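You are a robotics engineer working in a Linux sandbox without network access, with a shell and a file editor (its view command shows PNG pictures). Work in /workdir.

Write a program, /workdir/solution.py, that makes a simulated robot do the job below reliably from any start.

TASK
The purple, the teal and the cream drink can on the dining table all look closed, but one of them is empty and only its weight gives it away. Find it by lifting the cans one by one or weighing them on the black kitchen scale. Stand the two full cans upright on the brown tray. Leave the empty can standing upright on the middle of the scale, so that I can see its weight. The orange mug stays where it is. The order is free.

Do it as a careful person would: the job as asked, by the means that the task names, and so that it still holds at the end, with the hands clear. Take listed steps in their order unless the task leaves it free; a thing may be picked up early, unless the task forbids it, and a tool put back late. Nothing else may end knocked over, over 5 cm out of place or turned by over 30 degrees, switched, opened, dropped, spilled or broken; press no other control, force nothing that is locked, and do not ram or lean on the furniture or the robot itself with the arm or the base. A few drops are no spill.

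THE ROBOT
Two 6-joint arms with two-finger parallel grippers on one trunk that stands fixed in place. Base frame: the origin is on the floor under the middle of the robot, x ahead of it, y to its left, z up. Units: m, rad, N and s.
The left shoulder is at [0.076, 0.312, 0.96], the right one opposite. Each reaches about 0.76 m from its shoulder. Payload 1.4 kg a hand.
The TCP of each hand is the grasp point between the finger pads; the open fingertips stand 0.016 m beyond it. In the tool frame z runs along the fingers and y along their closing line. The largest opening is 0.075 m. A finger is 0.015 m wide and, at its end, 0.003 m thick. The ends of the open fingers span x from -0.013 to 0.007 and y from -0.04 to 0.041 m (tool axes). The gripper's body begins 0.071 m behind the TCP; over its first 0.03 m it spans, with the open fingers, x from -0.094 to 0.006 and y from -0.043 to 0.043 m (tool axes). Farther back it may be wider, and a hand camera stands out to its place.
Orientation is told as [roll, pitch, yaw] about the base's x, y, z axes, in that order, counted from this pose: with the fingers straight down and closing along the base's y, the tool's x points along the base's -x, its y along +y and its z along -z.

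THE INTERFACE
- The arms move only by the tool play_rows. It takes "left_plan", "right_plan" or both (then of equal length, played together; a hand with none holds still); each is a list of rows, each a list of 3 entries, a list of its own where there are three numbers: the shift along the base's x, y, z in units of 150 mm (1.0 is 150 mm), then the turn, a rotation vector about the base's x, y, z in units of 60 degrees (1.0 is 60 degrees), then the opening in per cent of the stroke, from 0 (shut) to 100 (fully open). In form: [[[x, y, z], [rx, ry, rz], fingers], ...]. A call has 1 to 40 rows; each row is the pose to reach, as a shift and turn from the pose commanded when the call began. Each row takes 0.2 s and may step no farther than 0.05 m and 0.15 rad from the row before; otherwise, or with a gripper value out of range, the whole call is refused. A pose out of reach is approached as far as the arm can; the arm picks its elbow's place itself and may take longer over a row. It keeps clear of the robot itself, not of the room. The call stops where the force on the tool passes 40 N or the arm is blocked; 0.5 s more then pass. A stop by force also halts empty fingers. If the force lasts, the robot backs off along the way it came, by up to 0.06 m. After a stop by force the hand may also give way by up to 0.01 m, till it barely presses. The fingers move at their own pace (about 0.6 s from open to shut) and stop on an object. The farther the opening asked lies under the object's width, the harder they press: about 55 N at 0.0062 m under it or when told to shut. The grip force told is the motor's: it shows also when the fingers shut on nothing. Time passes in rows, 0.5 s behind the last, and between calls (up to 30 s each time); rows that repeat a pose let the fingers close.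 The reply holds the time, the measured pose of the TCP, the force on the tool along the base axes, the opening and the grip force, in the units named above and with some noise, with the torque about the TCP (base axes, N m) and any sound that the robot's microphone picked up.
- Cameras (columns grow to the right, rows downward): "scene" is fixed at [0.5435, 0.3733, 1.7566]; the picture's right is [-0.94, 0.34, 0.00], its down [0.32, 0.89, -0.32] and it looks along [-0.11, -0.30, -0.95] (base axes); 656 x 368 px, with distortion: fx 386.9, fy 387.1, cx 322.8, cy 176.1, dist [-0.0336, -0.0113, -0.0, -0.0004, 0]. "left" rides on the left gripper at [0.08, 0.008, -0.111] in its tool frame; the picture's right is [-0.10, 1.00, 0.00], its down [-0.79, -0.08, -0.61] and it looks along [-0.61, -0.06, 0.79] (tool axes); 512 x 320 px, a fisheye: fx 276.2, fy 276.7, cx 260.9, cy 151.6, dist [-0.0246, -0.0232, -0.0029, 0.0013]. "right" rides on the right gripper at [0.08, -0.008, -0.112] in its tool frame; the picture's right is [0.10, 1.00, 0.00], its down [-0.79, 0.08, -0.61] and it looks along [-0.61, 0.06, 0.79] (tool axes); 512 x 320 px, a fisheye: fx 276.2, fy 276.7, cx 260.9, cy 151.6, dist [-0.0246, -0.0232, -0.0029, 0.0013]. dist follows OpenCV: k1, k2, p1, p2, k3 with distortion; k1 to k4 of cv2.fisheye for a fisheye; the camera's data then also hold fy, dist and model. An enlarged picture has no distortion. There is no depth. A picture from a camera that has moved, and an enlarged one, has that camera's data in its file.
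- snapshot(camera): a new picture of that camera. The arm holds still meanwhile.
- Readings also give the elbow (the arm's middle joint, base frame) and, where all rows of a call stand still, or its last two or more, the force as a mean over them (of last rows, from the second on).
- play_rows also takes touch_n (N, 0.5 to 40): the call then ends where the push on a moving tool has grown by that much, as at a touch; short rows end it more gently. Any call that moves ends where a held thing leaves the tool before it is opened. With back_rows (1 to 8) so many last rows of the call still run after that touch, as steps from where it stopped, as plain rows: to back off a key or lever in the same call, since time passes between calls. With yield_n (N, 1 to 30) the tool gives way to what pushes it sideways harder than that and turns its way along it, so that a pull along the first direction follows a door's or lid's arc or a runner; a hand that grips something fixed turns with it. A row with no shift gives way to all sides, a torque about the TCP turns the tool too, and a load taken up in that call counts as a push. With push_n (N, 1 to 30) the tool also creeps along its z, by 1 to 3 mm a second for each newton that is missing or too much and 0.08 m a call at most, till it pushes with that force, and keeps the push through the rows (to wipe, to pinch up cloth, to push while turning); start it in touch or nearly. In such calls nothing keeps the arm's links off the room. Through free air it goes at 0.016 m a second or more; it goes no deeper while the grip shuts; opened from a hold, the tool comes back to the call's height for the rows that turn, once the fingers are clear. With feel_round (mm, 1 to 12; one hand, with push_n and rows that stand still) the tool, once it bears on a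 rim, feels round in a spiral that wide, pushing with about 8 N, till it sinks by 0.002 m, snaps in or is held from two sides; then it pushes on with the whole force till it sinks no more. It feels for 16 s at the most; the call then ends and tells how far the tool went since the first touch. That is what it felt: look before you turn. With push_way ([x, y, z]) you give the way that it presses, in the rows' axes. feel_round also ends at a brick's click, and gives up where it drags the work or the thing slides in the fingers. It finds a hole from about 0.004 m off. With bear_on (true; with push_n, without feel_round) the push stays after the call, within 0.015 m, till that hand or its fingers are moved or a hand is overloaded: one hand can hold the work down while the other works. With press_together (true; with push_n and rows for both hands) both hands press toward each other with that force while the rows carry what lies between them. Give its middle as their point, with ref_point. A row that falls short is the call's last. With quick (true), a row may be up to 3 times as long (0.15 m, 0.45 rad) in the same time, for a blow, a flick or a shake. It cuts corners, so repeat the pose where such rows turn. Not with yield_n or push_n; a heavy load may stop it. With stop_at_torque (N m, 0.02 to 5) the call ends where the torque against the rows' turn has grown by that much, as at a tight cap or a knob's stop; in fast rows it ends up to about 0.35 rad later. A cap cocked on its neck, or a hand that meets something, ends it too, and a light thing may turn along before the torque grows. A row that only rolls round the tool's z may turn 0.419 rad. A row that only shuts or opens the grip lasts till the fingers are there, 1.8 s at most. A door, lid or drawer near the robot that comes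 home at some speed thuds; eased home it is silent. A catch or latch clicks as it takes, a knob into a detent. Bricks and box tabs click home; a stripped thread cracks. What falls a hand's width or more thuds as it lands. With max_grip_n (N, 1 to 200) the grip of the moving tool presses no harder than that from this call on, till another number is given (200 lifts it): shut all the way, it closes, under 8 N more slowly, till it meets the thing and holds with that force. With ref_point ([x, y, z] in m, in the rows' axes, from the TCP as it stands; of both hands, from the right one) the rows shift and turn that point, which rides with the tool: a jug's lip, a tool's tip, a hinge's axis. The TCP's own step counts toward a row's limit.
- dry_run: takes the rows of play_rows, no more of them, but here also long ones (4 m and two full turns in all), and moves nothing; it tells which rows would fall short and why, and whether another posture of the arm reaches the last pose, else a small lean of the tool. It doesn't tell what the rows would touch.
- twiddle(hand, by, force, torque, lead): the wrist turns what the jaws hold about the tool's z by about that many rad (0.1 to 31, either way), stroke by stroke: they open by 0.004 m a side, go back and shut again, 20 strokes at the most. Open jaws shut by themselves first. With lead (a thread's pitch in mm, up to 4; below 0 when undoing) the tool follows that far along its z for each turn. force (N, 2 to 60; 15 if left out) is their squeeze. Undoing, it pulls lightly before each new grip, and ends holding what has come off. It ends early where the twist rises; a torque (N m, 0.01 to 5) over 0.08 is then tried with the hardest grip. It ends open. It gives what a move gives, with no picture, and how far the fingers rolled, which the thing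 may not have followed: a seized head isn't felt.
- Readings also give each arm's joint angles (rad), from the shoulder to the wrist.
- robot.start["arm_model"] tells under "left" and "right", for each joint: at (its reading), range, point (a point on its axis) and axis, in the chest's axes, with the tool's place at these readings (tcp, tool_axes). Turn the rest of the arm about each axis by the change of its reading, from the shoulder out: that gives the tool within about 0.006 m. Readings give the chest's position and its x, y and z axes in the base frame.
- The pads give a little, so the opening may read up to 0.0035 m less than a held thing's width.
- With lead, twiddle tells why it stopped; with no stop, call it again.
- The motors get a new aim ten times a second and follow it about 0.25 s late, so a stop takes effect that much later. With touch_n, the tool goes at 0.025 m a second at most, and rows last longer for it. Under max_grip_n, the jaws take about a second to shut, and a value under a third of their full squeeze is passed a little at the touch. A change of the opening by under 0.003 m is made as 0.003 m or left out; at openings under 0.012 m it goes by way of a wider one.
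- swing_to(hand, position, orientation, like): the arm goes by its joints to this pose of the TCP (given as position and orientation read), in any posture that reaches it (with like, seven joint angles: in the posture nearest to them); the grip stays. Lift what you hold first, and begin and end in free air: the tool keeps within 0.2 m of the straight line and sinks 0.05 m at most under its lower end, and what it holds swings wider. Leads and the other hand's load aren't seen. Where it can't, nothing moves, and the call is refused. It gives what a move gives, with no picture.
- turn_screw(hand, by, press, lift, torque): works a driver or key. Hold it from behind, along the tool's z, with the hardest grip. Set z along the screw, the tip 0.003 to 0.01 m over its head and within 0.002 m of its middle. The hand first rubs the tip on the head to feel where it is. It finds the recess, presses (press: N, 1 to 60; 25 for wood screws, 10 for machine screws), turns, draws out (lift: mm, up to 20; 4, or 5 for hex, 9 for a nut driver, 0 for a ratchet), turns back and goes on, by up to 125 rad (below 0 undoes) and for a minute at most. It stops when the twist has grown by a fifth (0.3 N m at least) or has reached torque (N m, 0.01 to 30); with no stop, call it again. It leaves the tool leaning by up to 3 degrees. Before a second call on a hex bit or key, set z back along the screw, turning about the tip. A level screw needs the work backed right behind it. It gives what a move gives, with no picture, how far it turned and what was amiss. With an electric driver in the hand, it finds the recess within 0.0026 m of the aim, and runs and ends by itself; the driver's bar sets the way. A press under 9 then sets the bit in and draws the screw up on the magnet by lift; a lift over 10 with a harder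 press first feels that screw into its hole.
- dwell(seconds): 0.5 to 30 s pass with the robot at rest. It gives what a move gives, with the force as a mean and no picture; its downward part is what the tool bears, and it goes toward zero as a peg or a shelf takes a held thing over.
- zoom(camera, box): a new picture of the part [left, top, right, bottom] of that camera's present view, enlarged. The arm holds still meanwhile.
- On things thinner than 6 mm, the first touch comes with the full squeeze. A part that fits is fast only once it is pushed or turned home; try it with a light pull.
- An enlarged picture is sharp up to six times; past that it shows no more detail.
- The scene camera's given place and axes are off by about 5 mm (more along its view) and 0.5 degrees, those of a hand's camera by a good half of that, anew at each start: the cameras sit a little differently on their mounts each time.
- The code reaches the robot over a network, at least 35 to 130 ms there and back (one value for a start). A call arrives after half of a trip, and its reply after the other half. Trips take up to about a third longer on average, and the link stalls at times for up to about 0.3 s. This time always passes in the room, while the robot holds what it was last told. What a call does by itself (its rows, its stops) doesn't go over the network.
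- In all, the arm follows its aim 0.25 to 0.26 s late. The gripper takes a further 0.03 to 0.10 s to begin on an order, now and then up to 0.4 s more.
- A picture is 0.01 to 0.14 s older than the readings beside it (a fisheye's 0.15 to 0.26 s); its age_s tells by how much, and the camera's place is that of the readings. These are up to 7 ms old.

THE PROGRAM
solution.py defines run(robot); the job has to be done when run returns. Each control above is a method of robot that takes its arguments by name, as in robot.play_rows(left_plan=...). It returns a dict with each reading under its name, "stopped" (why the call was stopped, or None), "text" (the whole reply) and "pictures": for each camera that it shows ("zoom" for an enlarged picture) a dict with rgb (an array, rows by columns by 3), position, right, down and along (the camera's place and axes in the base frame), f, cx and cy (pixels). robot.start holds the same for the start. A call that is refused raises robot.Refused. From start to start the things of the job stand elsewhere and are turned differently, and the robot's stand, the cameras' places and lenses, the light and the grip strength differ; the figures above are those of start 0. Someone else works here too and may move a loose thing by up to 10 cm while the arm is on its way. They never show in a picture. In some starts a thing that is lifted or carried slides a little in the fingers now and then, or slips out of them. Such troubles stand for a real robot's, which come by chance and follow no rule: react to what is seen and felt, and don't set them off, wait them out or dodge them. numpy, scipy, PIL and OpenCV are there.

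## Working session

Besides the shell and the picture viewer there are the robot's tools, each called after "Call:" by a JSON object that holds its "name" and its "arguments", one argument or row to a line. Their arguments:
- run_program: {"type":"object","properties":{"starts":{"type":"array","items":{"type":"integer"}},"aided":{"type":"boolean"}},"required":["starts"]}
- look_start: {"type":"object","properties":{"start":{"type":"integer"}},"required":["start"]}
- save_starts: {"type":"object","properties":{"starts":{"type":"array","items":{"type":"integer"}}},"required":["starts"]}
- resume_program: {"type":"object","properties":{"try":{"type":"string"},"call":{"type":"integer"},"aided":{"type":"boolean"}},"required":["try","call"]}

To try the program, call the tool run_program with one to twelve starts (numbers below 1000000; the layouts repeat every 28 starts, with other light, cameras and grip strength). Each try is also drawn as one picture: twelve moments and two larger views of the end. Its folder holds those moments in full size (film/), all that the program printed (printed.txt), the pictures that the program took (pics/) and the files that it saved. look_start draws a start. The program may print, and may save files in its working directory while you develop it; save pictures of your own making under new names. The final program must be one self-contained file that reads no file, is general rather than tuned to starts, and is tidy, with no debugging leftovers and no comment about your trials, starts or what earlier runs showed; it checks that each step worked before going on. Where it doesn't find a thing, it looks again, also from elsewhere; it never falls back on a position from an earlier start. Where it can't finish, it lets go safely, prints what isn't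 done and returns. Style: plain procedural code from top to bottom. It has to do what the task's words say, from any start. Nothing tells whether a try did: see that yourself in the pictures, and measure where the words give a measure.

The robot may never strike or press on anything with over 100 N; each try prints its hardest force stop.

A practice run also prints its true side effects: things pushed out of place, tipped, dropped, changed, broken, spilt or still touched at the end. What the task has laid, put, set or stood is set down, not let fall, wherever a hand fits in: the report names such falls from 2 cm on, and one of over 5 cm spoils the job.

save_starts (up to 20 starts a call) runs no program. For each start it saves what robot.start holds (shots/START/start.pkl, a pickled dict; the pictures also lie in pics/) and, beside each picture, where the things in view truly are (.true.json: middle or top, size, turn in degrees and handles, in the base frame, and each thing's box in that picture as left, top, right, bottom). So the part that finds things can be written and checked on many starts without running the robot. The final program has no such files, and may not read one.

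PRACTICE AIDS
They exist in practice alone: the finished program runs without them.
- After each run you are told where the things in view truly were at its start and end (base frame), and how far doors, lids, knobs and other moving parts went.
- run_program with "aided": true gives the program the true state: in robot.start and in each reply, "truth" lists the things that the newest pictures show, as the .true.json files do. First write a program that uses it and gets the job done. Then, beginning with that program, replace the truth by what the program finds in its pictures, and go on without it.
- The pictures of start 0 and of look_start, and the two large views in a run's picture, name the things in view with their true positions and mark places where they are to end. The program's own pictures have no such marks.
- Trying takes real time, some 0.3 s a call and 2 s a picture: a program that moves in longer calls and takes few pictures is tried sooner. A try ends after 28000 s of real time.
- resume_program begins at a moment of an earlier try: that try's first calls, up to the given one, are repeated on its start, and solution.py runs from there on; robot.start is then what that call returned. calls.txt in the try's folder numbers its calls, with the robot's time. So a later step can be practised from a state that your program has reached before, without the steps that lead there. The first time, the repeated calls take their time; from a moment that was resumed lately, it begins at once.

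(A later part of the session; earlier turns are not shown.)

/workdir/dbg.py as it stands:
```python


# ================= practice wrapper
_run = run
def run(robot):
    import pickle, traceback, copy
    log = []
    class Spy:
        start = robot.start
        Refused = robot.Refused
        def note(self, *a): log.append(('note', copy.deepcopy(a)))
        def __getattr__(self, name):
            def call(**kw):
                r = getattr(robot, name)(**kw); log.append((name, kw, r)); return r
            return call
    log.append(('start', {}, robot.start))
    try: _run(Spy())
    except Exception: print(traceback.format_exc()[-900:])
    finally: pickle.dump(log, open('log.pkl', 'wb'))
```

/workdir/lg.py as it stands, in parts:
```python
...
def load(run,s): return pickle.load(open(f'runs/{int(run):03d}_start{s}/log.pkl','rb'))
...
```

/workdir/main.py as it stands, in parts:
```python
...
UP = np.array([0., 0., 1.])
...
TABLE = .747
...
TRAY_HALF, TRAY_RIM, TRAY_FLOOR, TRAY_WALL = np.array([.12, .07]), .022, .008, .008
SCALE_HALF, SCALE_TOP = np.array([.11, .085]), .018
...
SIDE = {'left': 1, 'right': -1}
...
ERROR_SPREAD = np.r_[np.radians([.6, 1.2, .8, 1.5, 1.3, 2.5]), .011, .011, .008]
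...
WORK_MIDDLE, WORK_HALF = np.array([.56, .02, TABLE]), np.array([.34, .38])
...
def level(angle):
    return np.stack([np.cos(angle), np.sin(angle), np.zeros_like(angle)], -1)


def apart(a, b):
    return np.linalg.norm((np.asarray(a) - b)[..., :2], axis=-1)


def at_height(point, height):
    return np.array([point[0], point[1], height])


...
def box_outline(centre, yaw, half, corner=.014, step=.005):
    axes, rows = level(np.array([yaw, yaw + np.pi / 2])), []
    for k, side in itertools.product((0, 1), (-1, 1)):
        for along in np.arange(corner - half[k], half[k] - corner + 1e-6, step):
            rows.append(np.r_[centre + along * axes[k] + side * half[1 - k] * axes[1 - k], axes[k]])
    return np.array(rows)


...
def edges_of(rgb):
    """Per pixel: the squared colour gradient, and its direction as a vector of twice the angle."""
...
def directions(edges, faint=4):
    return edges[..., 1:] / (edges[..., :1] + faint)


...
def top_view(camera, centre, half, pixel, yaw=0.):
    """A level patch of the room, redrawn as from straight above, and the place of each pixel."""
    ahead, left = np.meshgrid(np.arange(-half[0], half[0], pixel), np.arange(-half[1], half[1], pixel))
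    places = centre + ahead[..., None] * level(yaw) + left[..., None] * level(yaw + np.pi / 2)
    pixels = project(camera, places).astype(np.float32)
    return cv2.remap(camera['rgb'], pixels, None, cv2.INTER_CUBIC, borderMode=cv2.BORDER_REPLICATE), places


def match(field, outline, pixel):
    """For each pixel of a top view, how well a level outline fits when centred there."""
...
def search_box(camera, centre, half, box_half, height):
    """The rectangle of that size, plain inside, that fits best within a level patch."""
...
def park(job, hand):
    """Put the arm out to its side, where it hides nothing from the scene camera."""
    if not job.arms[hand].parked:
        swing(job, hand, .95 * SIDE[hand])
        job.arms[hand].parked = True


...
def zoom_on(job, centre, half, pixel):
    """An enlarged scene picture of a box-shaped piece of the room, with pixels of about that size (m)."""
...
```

```bash
cd /workdir && ls runs/014_*93*/pics | head -10; cat lg.py; cat runs/014_*93*/printed.txt | tail -30; python lg.py 14 64 box display spot can setback touch | head -80
```

```text
000_left.json
000_left.png
000_right.json
000_right.png
000_scene.json
000_scene.png
007_scene.json
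007_scene.png
008_zoom.json
008_zoom.png
import pickle,sys,glob,numpy as np
np.set_printoptions(precision=3,suppress=True,linewidth=200)
def load(run,s): return pickle.load(open(f'runs/{int(run):03d}_start{s}/log.pkl','rb'))
def mm(v): return ' '.join('%4.0f'%(1e3*x) for x in v)
def mo(v): return mm(v[:3])+' /'+' '.join('%5.1f'%np.degrees(x) for x in v[3:6])
def show(L,skip=(),only=None):
    n=0
    for e in L:
        if e[0]!='note':
            n+=e[0]!='start'
            if e[0]=='play_rows' and e[2]['stopped'] and 'stop' not in skip and (only is None or 'stop' in only): print(n,'STOP',e[2]['stopped'][:150])
            continue
        k,*a=e[1]
        if k in skip or (only and k not in only): continue
        if k=='boxes': t=' '.join('%.2f %s %.0f'%(b.score,b.centre[:2],np.degrees(b.yaw)) for b in a)
        elif k=='box': t='%.2f %s %.0f stays %.2f'%(a[0].score,a[0].centre[:2],np.degrees(a[0].yaw),a[1])
        elif k=='can': t='%.2f %.2f %s'%tuple(a)
        elif k=='sight': t='%s %.2f %s'%(a[0],a[1],mo(a[2]))
        elif k=='sighted': t='%s %.2f full %s  resid %s'%(a[0],a[1],mo(a[2]),mm(a[4]))
        elif k=='held': t='%s %.2f %s  d %s'%(a[0],a[1],mo(a[2]),mm(a[3]))
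        elif k=='heft': r=a[1];h=a[0]; t='%s W %.2f F%s w %.4f at %s'%(h,a[3],r[h+'_force'],r[h+'_grip_width'],mm(a[2]))
        elif k=='touch': t='%s  %s'%(np.round(a[1],1),mm(a[2]))
        elif k in('at grip','carried','released'): t=mm(a[1])
        elif k=='inhand': continue
        elif k=='route': t='room %.3f'%a[1]
        elif k=='reading': t=str(a[2:])
        elif k=='plans': t=' | '.join('%s %s t%.0f y%.0f m%.0f'%(p[0],p[1],np.degrees(p[2]),np.degrees(p[3]),p[4]*1e3) for p in a[0])
        else: t=' '.join(str(np.round(x,3)) if isinstance(x,(float,list,np.ndarray)) else str(x) for x in a)
        print(n,k,t)
if __name__=='__main__':
    a=sys.argv; show(load(a[1],a[2]),[x[1:] for x in a[3:] if x[0]=='-'],[x for x in a[3:] if x[0]!='-'] or None)
Setback: only 2 of the cans were found standing
Setback: only 2 of the cans were found standing
Setback: only 2 of the cans were found standing
Setback: only 2 of the cans were found standing
Setback: only 2 of the cans were found standing
Setback: only 2 of the cans were found standing
Not done: the empty can was not seen standing on the middle of the scale.
Not done: 2 of the full cans not seen standing on the tray.
5 box 0.87 [ 0.58  -0.168] 90 stays -1.00
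6 display [0.096 0.324]
6 box 0.91 [0.548 0.132] 0 stays -1.00
7 can 0.00 0.87 [ 0.407 -0.076  0.747]
8 can 0.00 0.85 [0.336 0.147 0.747]
9 can 0.00 0.75 [ 0.351 -0.212  0.747]
30 box 0.88 [ 0.58  -0.168] 90 stays 0.92
30 box 0.91 [0.548 0.132] 0 stays 0.95
30 spot [0.593 0.132 0.755] 0.032 [3.208]
38 box 0.87 [ 0.58  -0.168] 90 stays 0.92
38 box 0.54 [0.548 0.132] 0 stays 0.58
48 touch [12.1  5.2  3.  -2.4 -3.8 -3.6 -3.7 -4. ]     3   -1   -4
55 box 0.87 [ 0.58  -0.168] 90 stays 0.93
55 box 0.75 [0.548 0.132] 0 stays 0.95
56 can 0.00 0.87 [0.593 0.132 0.755]
57 can 0.00 0.86 [ 0.408 -0.075  0.747]
58 can 0.00 0.75 [ 0.353 -0.211  0.747]
63 setback the can is not where it was seen
68 box 0.88 [ 0.58  -0.168] 90 stays 0.93
68 box 0.75 [0.548 0.132] 0 stays 0.95
69 can 0.00 0.87 [0.59  0.135 0.755]
71 can 0.00 0.75 [ 0.353 -0.211  0.747]
72 can 0.00 0.87 [ 0.454 -0.02   0.747]
78 can 0.00 0.81 [ 0.454 -0.018  0.747]
87 box 0.88 [ 0.58  -0.168] 90 stays 0.93
87 box 0.68 [0.548 0.132] 0 stays 0.87
87 spot [ 0.58  -0.15   0.765] 0.032 [-0.248]
95 box 0.68 [ 0.58  -0.166] 90 stays 0.71
95 box 0.74 [0.548 0.132] 0 stays 0.95
106 touch [12.9 10.6  6.5  0.8 -2.6 -2.5 -3.4 -3.3 -3.9]     4    1   -4
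113 box 0.83 [ 0.58  -0.168] 90 stays 0.88
113 box 0.75 [0.548 0.132] 0 stays 0.95
114 can 0.00 0.88 [0.59  0.135 0.755]
115 can 0.00 0.87 [ 0.58  -0.15   0.765]
116 can 0.00 0.75 [ 0.353 -0.211  0.747]
130 setback the can slipped out of the fingers
137 box 0.83 [ 0.58  -0.168] 90 stays 0.88
137 box 0.75 [0.548 0.132] 0 stays 0.95
138 can 0.00 0.88 [0.59  0.135 0.755]
139 can 0.00 0.86 [ 0.584 -0.149  0.765]
140 can 0.00 0.75 [ 0.353 -0.211  0.747]
155 box 0.83 [ 0.58  -0.168] 90 stays 0.88
155 box 0.74 [0.548 0.132] 0 stays 0.95
155 spot [0.498 0.132 0.755] 0.029 [3.456]
163 box 0.82 [ 0.58  -0.168] 90 stays 0.88
163 box 0.51 [0.548 0.132] 0 stays 0.80
173 touch [10.3  7.5  3.  -0.9 -1.5 -1.9 -1.7 -2.5]     4   -2   -2
180 box 0.82 [ 0.58  -0.168] 90 stays 0.88
180 box 0.46 [0.55  0.008] 0 stays 0.81
181 can 0.00 0.85 [0.59  0.135 0.755]
182 can 0.00 0.86 [ 0.584 -0.149  0.765]
183 can 0.00 0.77 [0.498 0.132 0.755]
```

```bash
cd /workdir && d=$(ls -d runs/014_*93*) && cp $d/film.png /tmp/f93.png && ls -d runs/014*
```

```text
runs/014_start57
runs/014_start59
runs/014_start62
runs/014_start64
runs/014_start68
runs/014_start71
runs/014_start78
runs/014_start80
runs/014_start87
runs/014_start89
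runs/014_start92
runs/014_start93
```

View /workdir/runs/014_start93/pics/007_scene.png

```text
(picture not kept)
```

```bash
cd /workdir && ls runs/014_start64/pics | head -14
```

```text
000_left.json
000_left.png
000_right.json
000_right.png
000_scene.json
000_scene.png
007_scene.json
007_scene.png
008_zoom.json
008_zoom.png
009_zoom.json
009_zoom.png
010_zoom.json
010_zoom.png
```

```bash
cd /workdir && cat > t1.py <<'E'
from lg import *
import main as M, cv2
for s in (93,64):
    L=load(14,s)
    st=L[0][2]
    for t in st['truth']: print({k:v for k,v in t.items() if k!='box'})
    cam=[e for e in L if e[0]=='snapshot'][0][2]['pictures']['scene']
    for half,h in ((M.SCALE_HALF,M.TABLE+M.SCALE_TOP),(M.TRAY_HALF,M.TABLE+M.TRAY_RIM)):
        b=M.search_box(cam,M.WORK_MIDDLE,M.WORK_HALF,half,h); print(b)
    for t in st['truth']:
        if 'tray' in t['name']:
            print('near truth',M.search_box(cam,np.array(t['centre']),(.03,.03),M.TRAY_HALF,M.TABLE+M.TRAY_RIM))
    v,_=M.top_view(cam,M.at_height(M.WORK_MIDDLE,M.TABLE+.02),np.add(M.WORK_HALF,.12),.0015)
    cv2.imwrite(f'/tmp/tv{s}.png',v[...,::-1])
a=cv2.imread('/tmp/tv93.png');b=cv2.imread('/tmp/tv64.png');cv2.imwrite('/tmp/tv.png',np.hstack([a,b]))
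E
python t1.py
```

```text
{'name': 'drink can', 'centre': [0.33, 0.172, 0.808], 'size': [0.066, 0.066, 0.122], 'yaw': -89.0, 'tilt': 0, 'foot_top_z': [0.747, 0.869]}
{'name': 'amenity tray', 'centre': [0.73, 0.136, 0.758], 'size': [0.24, 0.14, 0.022], 'yaw': -174.0, 'tilt': 0, 'foot_top_z': [0.747, 0.769]}
{'name': 'drink can', 'centre': [0.431, -0.055, 0.808], 'size': [0.066, 0.066, 0.122], 'yaw': -122.0, 'tilt': 0, 'foot_top_z': [0.747, 0.869]}
{'name': 'empty can', 'centre': [0.326, 0.057, 0.808], 'size': [0.066, 0.066, 0.122], 'yaw': 14.0, 'tilt': 0, 'foot_top_z': [0.747, 0.869]}
{'name': 'kitchen scale pan', 'top': [0.58, -0.131, 0.765], 'size': [0.146, 0.14], 'yaw': 180.0}
{'name': 'kitchen scale tare button', 'centre': [0.525, -0.027, 0.766], 'handles': [[0.525, -0.027, 0.768]], 'moves': 'slides', 'axis': [0.0, 0.0, -1.0], 'now': -0.0, 'shut_open': [0.0, 0.002]}
{'name': 'kitchen scale', 'centre': [0.58, -0.113, 0.756], 'size': [0.17, 0.22, 0.018], 'yaw': 180.0, 'tilt': 0, 'foot_top_z': [0.747, 0.765]}
namespace(score=np.float32(0.93876964), centre=array([ 0.582, -0.108,  0.765]), yaw=np.float64(1.5707963267948966), half=array([0.11 , 0.085]))
namespace(score=np.float32(0.74318016), centre=array([ 0.212, -0.046,  0.769]), yaw=np.float64(1.5707963267948966), half=array([0.12, 0.07]))
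near truth namespace(score=np.float32(0.7223823), centre=array([0.736, 0.144, 0.769]), yaw=np.float64(0.10471975511965978), half=array([0.12, 0.07]))
{'name': 'drink can', 'centre': [0.337, 0.153, 0.808], 'size': [0.066, 0.066, 0.122], 'yaw': 161.0, 'tilt': 0, 'foot_top_z': [0.747, 0.869]}
{'name': 'amenity tray', 'centre': [0.547, 0.137, 0.758], 'size': [0.24, 0.14, 0.022], 'yaw': 1.0, 'tilt': 0, 'foot_top_z': [0.747, 0.769]}
{'name': 'drink can', 'centre': [0.352, -0.206, 0.808], 'size': [0.066, 0.066, 0.122], 'yaw': 106.0, 'tilt': 0, 'foot_top_z': [0.747, 0.869]}
{'name': 'empty can', 'centre': [0.407, -0.071, 0.808], 'size': [0.066, 0.066, 0.122], 'yaw': -8.0, 'tilt': 0, 'foot_top_z': [0.747, 0.869]}
{'name': 'kitchen scale pan', 'top': [0.58, -0.181, 0.765], 'size': [0.146, 0.14], 'yaw': 180.0}
{'name': 'kitchen scale tare button', 'centre': [0.525, -0.077, 0.766], 'handles': [[0.525, -0.077, 0.768]], 'moves': 'slides', 'axis': [0.0, 0.0, -1.0], 'now': -0.0, 'shut_open': [0.0, 0.002]}
{'name': 'kitchen scale', 'centre': [0.58, -0.163, 0.756], 'size': [0.17, 0.22, 0.018], 'yaw': 180.0, 'tilt': 0, 'foot_top_z': [0.747, 0.765]}
namespace(score=np.float32(0.873923), centre=array([ 0.58 , -0.168,  0.765]), yaw=np.float64(1.5707963267948966), half=array([0.11 , 0.085]))
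namespace(score=np.float32(0.9087497), centre=array([0.548, 0.132, 0.769]), yaw=np.float64(0.0), half=array([0.12, 0.07]))
near truth namespace(score=np.float32(0.9095511), centre=array([0.549, 0.131, 0.769]), yaw=np.float64(0.05235987755982989), half=array([0.12, 0.07]))
```

View /tmp/tv.png

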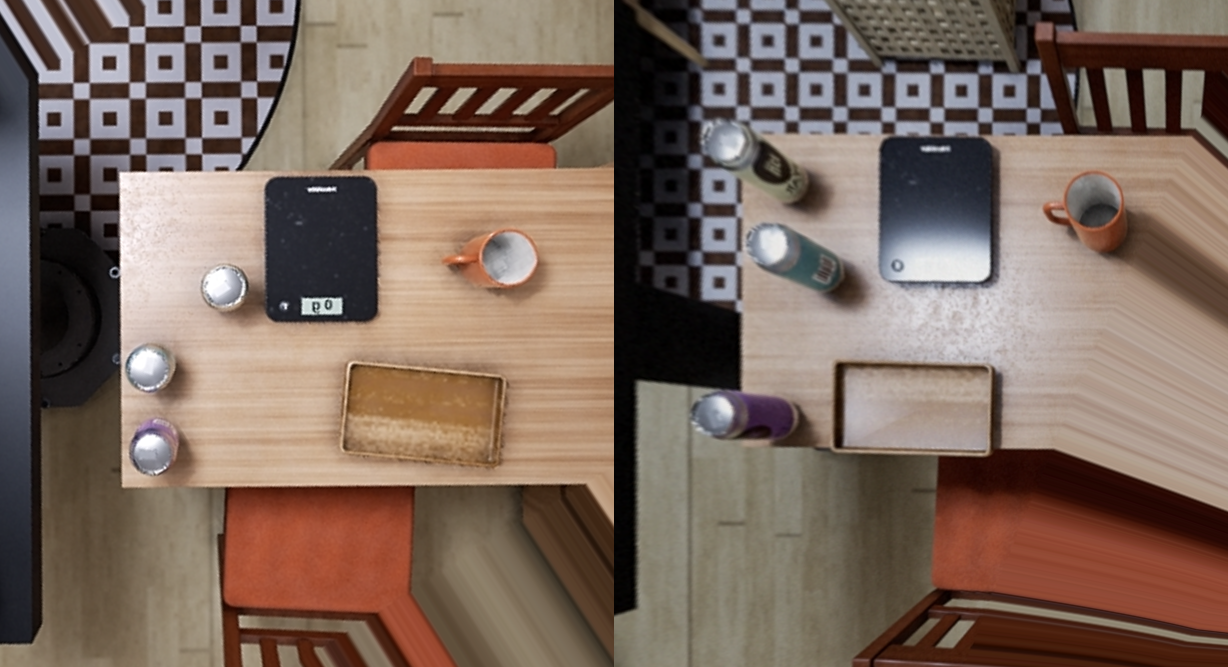

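View /workdir/runs/014_start64/pics/008_zoom.png

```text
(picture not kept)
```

```bash
cd /workdir && ls shots | wc -l && ls shots | tr '\n' ' ' && ls runs | sed 's/_start.*//' | uniq -c | tr '\n' ' ' && cat bt.py | head -40; cat dbg_look.py; df -h /workdir | tail -1
```

```text
40
0 1 10 11 12 13 14 15 16 17 18 19 2 20 21 22 23 24 25 26 27 28 29 3 30 31 32 33 34 35 36 37 38 39 4 5 6 7 8 9       1 003       1 004      12 005       4 006       8 007       6 008       8 009      12 010       4 011       4 012       2 013      12 014 from lg import *
from main import *
for run,S in((7,(1,3,4,5,6,7,8,9)),):
  for s in S:
    L=load(run,s); o=f'{s}'
    P=[e[2] for e in L if e[0]=='snapshot' and e[1]['camera']=='scene']
    for r in (P[0],P[-1]):
        c=r['pictures']['scene']
        for name,h,z in(('kitchen scale pan',SCALE_HALF,.765),('amenity tray',TRAY_HALF,.769)):
            b=search_box(c,WORK_MIDDLE,WORK_HALF,h,z); t=[x for x in r['truth'] if x['name']==name][0]
            o+=' %.2f(%2.0f)'%(b.score,1e3*apart(b.centre,t.get('centre') or np.add(t['top'],[0,.018,0])))
        o+=' cans '+' '.join('%.2f%s'%(sc,'*' if any(x['name'].endswith(' can') and apart(x['centre'],f)<.03 for x in r['truth']) else ' ') for sc,f in search_cans(c,WORK_MIDDLE,WORK_HALF)[:4])+' |'
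    print(o)


def run(robot):
    job = Record(robot=robot, reading=robot.start, tray=None, scale=None, table_points=[], note=getattr(robot, 'note'),
                 cans=[Record(foot=None, felt=[], shown=None, doubted=False) for _ in range(3)],
                 arms={hand: Record(opening=100, parked=False, grip=None, looks=[], errors=0 * ERROR_SPREAD,
                                    load=0., heading=0) for hand in SIDE})
    for hand in SIDE: park(job, hand)
    survey(job)
    for hand in SIDE:
        for b in (0, -.3*SIDE[hand]):
            bearing = bearing_of(hand, WORK_MIDDLE) + b
            swing(job, hand, bearing)
            move(job, hand, [(drawn_in(hand, bearing)[0], hand_axes(bearing, 0))])
            job.note('over', hand, b, hand_picture(job, hand), true_pose(job, hand)[0], job.tray, job.scale, [c.foot for c in job.cans])
        park(job, hand)
/dev/vda        252G  6.3G   75G   8% /
```

Call:
{"name": "save_starts", "arguments": {
  "starts": [1000,1001,1002,1003,1004,1005,1006,1007,1008,1009,1010,1011,1012,1013,1014,1015,1016,1017,1018,1019]
}}

```text
shots/1000: start.pkl, pics/000_scene.true.json, pics/000_right.true.json, pics/000_left.true.json
shots/1001: start.pkl, pics/000_scene.true.json, pics/000_right.true.json, pics/000_left.true.json
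shots/1002: start.pkl, pics/000_scene.true.json, pics/000_right.true.json, pics/000_left.true.json
shots/1003: start.pkl, pics/000_scene.true.json, pics/000_right.true.json, pics/000_left.true.json
shots/1004: start.pkl, pics/000_scene.true.json, pics/000_right.true.json, pics/000_left.true.json
shots/1005: start.pkl, pics/000_scene.true.json, pics/000_right.true.json, pics/000_left.true.json
shots/1006: start.pkl, pics/000_scene.true.json, pics/000_right.true.json, pics/000_left.true.json
shots/1007: start.pkl, pics/000_scene.true.json, pics/000_right.true.json, pics/000_left.true.json
shots/1008: start.pkl, pics/000_scene.true.json, pics/000_right.true.json, pics/000_left.true.json
shots/1009: start.pkl, pics/000_scene.true.json, pics/000_right.true.json, pics/000_left.true.json
shots/1010: start.pkl, pics/000_scene.true.json, pics/000_right.true.json, pics/000_left.true.json
shots/1011: start.pkl, pics/000_scene.true.json, pics/000_right.true.json, pics/000_left.true.json
shots/1012: start.pkl, pics/000_scene.true.json, pics/000_right.true.json, pics/000_left.true.json
shots/1013: start.pkl, pics/000_scene.true.json, pics/000_right.true.json, pics/000_left.true.json
shots/1014: start.pkl, pics/000_scene.true.json, pics/000_right.true.json, pics/000_left.true.json
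shots/1015: start.pkl, pics/000_scene.true.json, pics/000_right.true.json, pics/000_left.true.json
shots/1016: start.pkl, pics/000_scene.true.json, pics/000_right.true.json, pics/000_left.true.json
shots/1017: start.pkl, pics/000_scene.true.json, pics/000_right.true.json, pics/000_left.true.json
shots/1018: start.pkl, pics/000_scene.true.json, pics/000_right.true.json, pics/000_left.true.json
shots/1019: start.pkl, pics/000_scene.true.json, pics/000_right.true.json, pics/000_left.true.json
```

```bash
cd /workdir && cat > bset.py <<'E'
"""first parked scene picture + scale zoom + truth of every logged run"""
from lg import *
import os,re
out=[]
for d in sorted(glob.glob('runs/*/log.pkl')):
    run,s=map(int,re.findall(r'(\d+)_start(\d+)',d)[0])
    if run<7: continue
    L=pickle.load(open(d,'rb'))
    C=[e for e in L if e[0]!='note']
    k=[i for i,e in enumerate(C) if e[0]=='snapshot' and e[1]['camera']=='scene']
    if not k: continue
    r=C[k[0]][2]
    z=[e[2]['pictures']['zoom'] for e in C[k[0]:k[0]+14] if e[0]=='zoom']
    if 'truth' not in r: continue
    out.append(dict(run=run,s=s,cam=r['pictures']['scene'],truth=r['truth'],zooms=z))
pickle.dump(out,open('bset.pkl','wb')); print(len(out),len({o['s'] for o in out}))
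E
python bset.py
```

```text
56 42
```

Call:
{"name": "save_starts", "arguments": {
  "starts": [1020,1021,1022,1023,1024,1025,1026,1027,1028,1029,1030,1031,1032,1033,1034,1035,1036,1037,1038,1039]
}}

```text
shots/1020: start.pkl, pics/000_scene.true.json, pics/000_right.true.json, pics/000_left.true.json
shots/1021: start.pkl, pics/000_scene.true.json, pics/000_right.true.json, pics/000_left.true.json
shots/1022: start.pkl, pics/000_scene.true.json, pics/000_right.true.json, pics/000_left.true.json
shots/1023: start.pkl, pics/000_scene.true.json, pics/000_right.true.json, pics/000_left.true.json
shots/1024: start.pkl, pics/000_scene.true.json, pics/000_right.true.json, pics/000_left.true.json
shots/1025: start.pkl, pics/000_scene.true.json, pics/000_right.true.json, pics/000_left.true.json
shots/1026: start.pkl, pics/000_scene.true.json, pics/000_right.true.json, pics/000_left.true.json
shots/1027: start.pkl, pics/000_scene.true.json, pics/000_right.true.json, pics/000_left.true.json
shots/1028: start.pkl, pics/000_scene.true.json, pics/000_right.true.json, pics/000_left.true.json
shots/1029: start.pkl, pics/000_scene.true.json, pics/000_right.true.json, pics/000_left.true.json
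shots/1030: start.pkl, pics/000_scene.true.json, pics/000_right.true.json, pics/000_left.true.json
shots/1031: start.pkl, pics/000_scene.true.json, pics/000_right.true.json, pics/000_left.true.json
shots/1032: start.pkl, pics/000_scene.true.json, pics/000_right.true.json, pics/000_left.true.json
shots/1033: start.pkl, pics/000_scene.true.json, pics/000_right.true.json, pics/000_left.true.json
shots/1034: start.pkl, pics/000_scene.true.json, pics/000_right.true.json, pics/000_left.true.json
shots/1035: start.pkl, pics/000_scene.true.json, pics/000_right.true.json, pics/000_left.true.json
shots/1036: start.pkl, pics/000_scene.true.json, pics/000_right.true.json, pics/000_left.true.json
shots/1037: start.pkl, pics/000_scene.true.json, pics/000_right.true.json, pics/000_left.true.json
shots/1038: start.pkl, pics/000_scene.true.json, pics/000_right.true.json, pics/000_left.true.json
shots/1039: start.pkl, pics/000_scene.true.json, pics/000_right.true.json, pics/000_left.true.json
```

Call:
{"name": "save_starts", "arguments": {
  "starts": [1040,1041,1042,1043,1044,1045,1046,1047,1048,1049,1050,1051,1052,1053,1054,1055,1056,1057,1058,1059]
}}

```text
shots/1040: start.pkl, pics/000_scene.true.json, pics/000_right.true.json, pics/000_left.true.json
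shots/1041: start.pkl, pics/000_scene.true.json, pics/000_right.true.json, pics/000_left.true.json
shots/1042: start.pkl, pics/000_scene.true.json, pics/000_right.true.json, pics/000_left.true.json
shots/1043: start.pkl, pics/000_scene.true.json, pics/000_right.true.json, pics/000_left.true.json
shots/1044: start.pkl, pics/000_scene.true.json, pics/000_right.true.json, pics/000_left.true.json
shots/1045: start.pkl, pics/000_scene.true.json, pics/000_right.true.json, pics/000_left.true.json
shots/1046: start.pkl, pics/000_scene.true.json, pics/000_right.true.json, pics/000_left.true.json
shots/1047: start.pkl, pics/000_scene.true.json, pics/000_right.true.json, pics/000_left.true.json
shots/1048: start.pkl, pics/000_scene.true.json, pics/000_right.true.json, pics/000_left.true.json
shots/1049: start.pkl, pics/000_scene.true.json, pics/000_right.true.json, pics/000_left.true.json
shots/1050: start.pkl, pics/000_scene.true.json, pics/000_right.true.json, pics/000_left.true.json
shots/1051: start.pkl, pics/000_scene.true.json, pics/000_right.true.json, pics/000_left.true.json
shots/1052: start.pkl, pics/000_scene.true.json, pics/000_right.true.json, pics/000_left.true.json
shots/1053: start.pkl, pics/000_scene.true.json, pics/000_right.true.json, pics/000_left.true.json
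shots/1054: start.pkl, pics/000_scene.true.json, pics/000_right.true.json, pics/000_left.true.json
shots/1055: start.pkl, pics/000_scene.true.json, pics/000_right.true.json, pics/000_left.true.json
shots/1056: start.pkl, pics/000_scene.true.json, pics/000_right.true.json, pics/000_left.true.json
shots/1057: start.pkl, pics/000_scene.true.json, pics/000_right.true.json, pics/000_left.true.json
shots/1058: start.pkl, pics/000_scene.true.json, pics/000_right.true.json, pics/000_left.true.json
shots/1059: start.pkl, pics/000_scene.true.json, pics/000_right.true.json, pics/000_left.true.json
```

```bash
cd /workdir && cat shots/1000/pics/000_scene.true.json | head -c 600; python - <<'E'
import pickle
d=pickle.load(open('/workdir/shots/1000/start.pkl','rb')); print(d.keys())
E
```

```text
{"time_s": 0.0, "things": [{"name": "drink can", "centre": [0.315, 0.181, 0.808], "size": [0.066, 0.066, 0.122], "yaw": 143.0, "tilt": 0, "foot_top_z": [0.747, 0.869], "box": [324, 137, 351, 169]}, {"name": "amenity tray", "centre": [0.636, 0.106, 0.758], "size": [0.24, 0.14, 0.022], "yaw": -5.0, "tilt": 0, "foot_top_z": [0.747, 0.769], "box": [338, 220, 437, 334]}, {"name": "drink can", "centre": [0.311, -0.115, 0.808], "size": [0.066, 0.066, 0.122], "yaw": -139.0, "tilt": 0, "foot_top_z": [0.747, 0.869], "box": [218, 193, 253, 229]}, {"name": "empty can", "centre": [0.387, 0.056, 0.808], "sidict_keys(['stopped', 'text', 'time_s', 'left_position', 'left_orientation', 'left_force', 'left_wrist_torque', 'left_grip_width', 'left_gripper_force', 'left_joint angles', 'left_elbow', 'right_position', 'right_orientation', 'right_force', 'right_wrist_torque', 'right_grip_width', 'right_gripper_force', 'right_joint angles', 'right_elbow', 'chest position', 'chest axes', 'pictures', 'arm_model'])
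```

```bash
cd /workdir && cat > bev.py <<'E'
from lg import *
import json,os,sys,itertools,cv2
import main as M
from main import *
cv2.setNumThreads(1)
def items():
    seen=set()
    for o in pickle.load(open('bset.pkl','rb')):
        if o['s'] not in seen: seen.add(o['s']); yield 'r%d'%o['s'],o['cam'],o['truth']
    for d in sorted(os.listdir('shots'),key=int):
        if int(d) in seen: continue
        st=pickle.load(open(f'shots/{d}/start.pkl','rb'))
        yield 's'+d,st['pictures']['scene'],json.load(open(f'shots/{d}/pics/000_scene.true.json'))['things']
def sides(cam,half,h):
    view,places=top_view(cam,at_height(WORK_MIDDLE,h),np.add(WORK_HALF,half[0]),.002)
    field=directions(edges_of(view))
    clutter=np.maximum(cv2.blur(np.linalg.norm(field,axis=-1),(60,60))-.5,0)
    field=cv2.GaussianBlur(field,(0,0),1.)
    cands=[]
    for yaw in np.radians(np.arange(0,180,3)):
        o=box_outline(0*UP,yaw,half-.002,step=.002)
        fit=match(field,o,.002)-2*clutter
        pk=(fit==cv2.dilate(fit,np.ones((9,9))))&(fit>.35)
        for r,c in zip(*np.nonzero(pk)): cands.append((fit[r,c],places[r,c],yaw))
    cands.sort(key=lambda x:-x[0]); keep=[]
    for c in cands:
        if all(apart(c[1],k[1])>.02 or abs(np.sin(c[2]-k[2]))>.3 for k in keep): keep.append(c)
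        if len(keep)>=12: break
    return keep
def work(it):
    name,cam,truth=it
    return name,cam,truth,sides(cam,TRAY_HALF,TABLE+TRAY_RIM),sides(cam,SCALE_HALF,TABLE+SCALE_TOP)
if __name__=='__main__':
    from multiprocessing import Pool
    with Pool(2) as p: R=p.map(work,list(items()))
    pickle.dump(R,open('bev.pkl','wb')); print(len(R))
E
time OMP_NUM_THREADS=1 python bev.py
```

```text
115
real	1m43.966s
user	3m16.575s
sys	0m1.061s
```

```bash
cd /workdir && cat > bev2.py <<'E'
from lg import *
from main import *
R=pickle.load(open('bev.pkl','rb'))
def true_box(truth,kind):
    for t in truth:
        if t['name']==kind:
            return np.array(t['centre']),np.radians(t['yaw'])+(np.pi/2 if 'scale' in kind else 0)
    return None,None
if __name__=='__main__':
  for k,kind in ((3,'amenity tray'),(4,'kitchen scale')):
    rows=[];P=[]
    for r in R:
        c,yaw=true_box(r[2],kind)
        if c is None: print(r[0],'no',kind); continue
        P.append(np.r_[c[:2],np.degrees(yaw)])
        ok=[x[0] for x in r[k] if apart(x[1],c)<.025 and abs(np.sin(x[2]-yaw))<.2]
        bad=[x for x in r[k] if not(apart(x[1],c)<.025 and abs(np.sin(x[2]-yaw))<.2)]
        rows.append((max(ok,default=0)-bad[0][0] if bad else 1,r[0],max(ok,default=0),bad[0] if bad else None,c))
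    rows.sort(key=lambda x:x[0])
    print(kind,'range',np.min(P,0),np.max(P,0))
    for m,n,o,b,c in rows[:22]: print('  %s true %.2f %s false %.2f at %s %.0f'%(n,o,c[:2],b[0],b[1][:2],np.degrees(b[2])))
E
python bev2.py
```

```text
amenity tray range [   0.547    0.093 -180.   ] [  0.751   0.233 180.   ]
  s1047 true 0.00 [0.65  0.165] false 0.54 at [0.578 0.358] 93
  s22 true 0.48 [0.606 0.166] false 0.59 at [0.72  0.368] 93
  s1058 true 0.47 [0.606 0.166] false 0.58 at [0.72  0.366] 93
  s1012 true 0.76 [0.649 0.163] false 0.85 at [0.6   0.354] 0
  r93 true 0.72 [0.73  0.136] false 0.74 at [ 0.212 -0.046] 90
  s1024 true 0.58 [0.608 0.11 ] false 0.60 at [0.606 0.296] 93
  s1025 true 0.55 [0.608 0.202] false 0.55 at [ 0.91  -0.164] 159
  s16 true 0.61 [0.608 0.11 ] false 0.57 at [0.638 0.296] 93
  s29 true 0.82 [0.698 0.111] false 0.78 at [0.684 0.264] 0
  s1040 true 0.78 [0.649 0.163] false 0.73 at [0.606 0.364] 0
  s1052 true 0.58 [0.608 0.11 ] false 0.52 at [0.614 0.31 ] 93
  s1030 true 0.65 [0.606 0.166] false 0.55 at [0.75  0.352] 90
  s39 true 0.63 [0.65  0.165] false 0.53 at [ 0.776 -0.198] 0
  r68 true 0.85 [0.608 0.191] false 0.75 at [0.572 0.356] 0
  s1038 true 0.75 [0.685 0.1  ] false 0.65 at [0.81 0.32] 90
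  s1055 true 0.86 [0.631 0.192] false 0.74 at [0.608 0.356] 0
  s1009 true 0.84 [0.698 0.111] false 0.72 at [0.638 0.434] 3
  s37 true 0.82 [0.73  0.136] false 0.70 at [0.634 0.296] 3
  s1056 true 0.70 [0.636 0.106] false 0.57 at [0.64  0.362] 93
  r25 true 0.75 [0.665 0.147] false 0.62 at [0.22  0.012] 90
  r27 true 0.88 [0.685 0.181] false 0.75 at [0.218 0.118] 90
  r57 true 0.83 [0.698 0.111] false 0.70 at [0.646 0.43 ] 3
r1 no kitchen scale
r3 no kitchen scale
r4 no kitchen scale
r5 no kitchen scale
r6 no kitchen scale
r7 no kitchen scale
r8 no kitchen scale
r9 no kitchen scale
r14 no kitchen scale
r11 no kitchen scale
r13 no kitchen scale
r17 no kitchen scale
r18 no kitchen scale
r19 no kitchen scale
r10 no kitchen scale
r20 no kitchen scale
r21 no kitchen scale
r23 no kitchen scale
r25 no kitchen scale
r26 no kitchen scale
r27 no kitchen scale
r31 no kitchen scale
r34 no kitchen scale
r36 no kitchen scale
r35 no kitchen scale
r49 no kitchen scale
r0 no kitchen scale
r2 no kitchen scale
r40 no kitchen scale
r44 no kitchen scale
r57 no kitchen scale
r59 no kitchen scale
r62 no kitchen scale
r64 no kitchen scale
r68 no kitchen scale
r71 no kitchen scale
r78 no kitchen scale
r80 no kitchen scale
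r87 no kitchen scale
r89 no kitchen scale
r92 no kitchen scale
r93 no kitchen scale
s1038 no kitchen scale
s1042 no kitchen scale
kitchen scale range [  0.58   -0.163 -90.   ] [  0.63   -0.063 270.   ]
  s1037 true 0.79 [ 0.63  -0.163] false 0.77 at [0.706 0.12 ] 3
  s37 true 0.69 [ 0.58  -0.113] false 0.64 at [ 0.388 -0.168] 0
  s32 true 0.84 [ 0.58  -0.063] false 0.74 at [0.666 0.38 ] 0
  s1020 true 0.86 [ 0.58  -0.063] false 0.73 at [0.63  0.366] 0
  s1047 true 0.68 [ 0.58  -0.113] false 0.56 at [0.564 0.364] 90
  s1058 true 0.70 [ 0.58  -0.113] false 0.56 at [0.77  0.332] 0
  s1054 true 0.76 [ 0.58  -0.113] false 0.62 at [0.648 0.072] 3
  s1057 true 0.83 [ 0.58  -0.063] false 0.68 at [0.678 0.376] 0
  s1018 true 0.63 [ 0.58  -0.113] false 0.48 at [ 0.58  -0.066] 90
  s1027 true 0.91 [ 0.58  -0.063] false 0.76 at [0.698 0.38 ] 0
  s22 true 0.75 [ 0.58  -0.113] false 0.58 at [0.768 0.334] 0
  s1046 true 0.75 [ 0.58  -0.113] false 0.58 at [0.766 0.334] 0
  s1000 true 0.93 [ 0.58  -0.113] false 0.76 at [0.648 0.328] 0
  s1024 true 0.76 [ 0.58  -0.163] false 0.58 at [0.566 0.332] 3
  s1030 true 0.75 [ 0.58  -0.113] false 0.57 at [0.6  0.34] 93
  s1034 true 0.86 [ 0.58  -0.113] false 0.67 at [0.574 0.088] 177
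  s1049 true 0.79 [ 0.58  -0.113] false 0.60 at [0.554 0.12 ] 174
  s1028 true 0.85 [ 0.58  -0.113] false 0.64 at [0.636 0.092] 177
  s1006 true 0.86 [ 0.58  -0.113] false 0.65 at [0.582 0.332] 0
  s1039 true 0.95 [ 0.63  -0.113] false 0.73 at [0.658 0.334] 0
  s1056 true 0.82 [ 0.58  -0.113] false 0.61 at [0.628 0.354] 93
  s24 true 0.92 [ 0.58  -0.063] false 0.70 at [0.604 0.372] 0
```

```bash
cd /workdir && cat > dbg_box.py <<'E'


def cand_boxes(cam,half,h,n):
    view,places=top_view(cam,at_height(WORK_MIDDLE,h),np.add(WORK_HALF,half[0]),.002)
    field=directions(edges_of(view))
    clutter=np.maximum(cv2.blur(np.linalg.norm(field,axis=-1),(60,60))-.5,0)
    field=cv2.GaussianBlur(field,(0,0),1.)
    cands=[]
    for yaw in np.radians(np.arange(0,180,3)):
        fit=match(field,box_outline(0*UP,yaw,half-.002,step=.002),.002)-2*clutter
        pk=(fit==cv2.dilate(fit,np.ones((9,9))))&(fit>.35)
        for r,c in zip(*np.nonzero(pk)): cands.append((fit[r,c],places[r,c],yaw))
    cands.sort(key=lambda x:-x[0]); keep=[]
    for c in cands:
        if all(apart(c[1],k[1])>.06 or abs(np.sin(c[2]-k[2]))>.3 for k in keep): keep.append(c)
        if len(keep)>=n: break
    return keep


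def run(robot):
    job = Record(robot=robot, reading=robot.start, tray=None, scale=None, table_points=[], note=getattr(robot, 'note'),
                 arms={hand: Record(opening=100, parked=False, grip=None, looks=[], errors=0 * ERROR_SPREAD,
                                    load=0., heading=0) for hand in SIDE})
    for hand in SIDE: park(job, hand)
    cam=robot.snapshot(camera='scene')['pictures']['scene']
    for kind,half,h,n in (('tray',TRAY_HALF,TABLE+TRAY_RIM,4),('scale',SCALE_HALF,TABLE+SCALE_TOP,3)):
        for c in cand_boxes(cam,half,h,n):
            ext=np.abs(level(np.array([c[2],c[2]+np.pi/2]))).T@half+[.02,.02,0]
            job.note('cand',kind,c,zoom_on(job,c[1],ext,.0005))
E
cat main.py dbg_box.py dbg.py > solution.py
```

```text
(no output)
```

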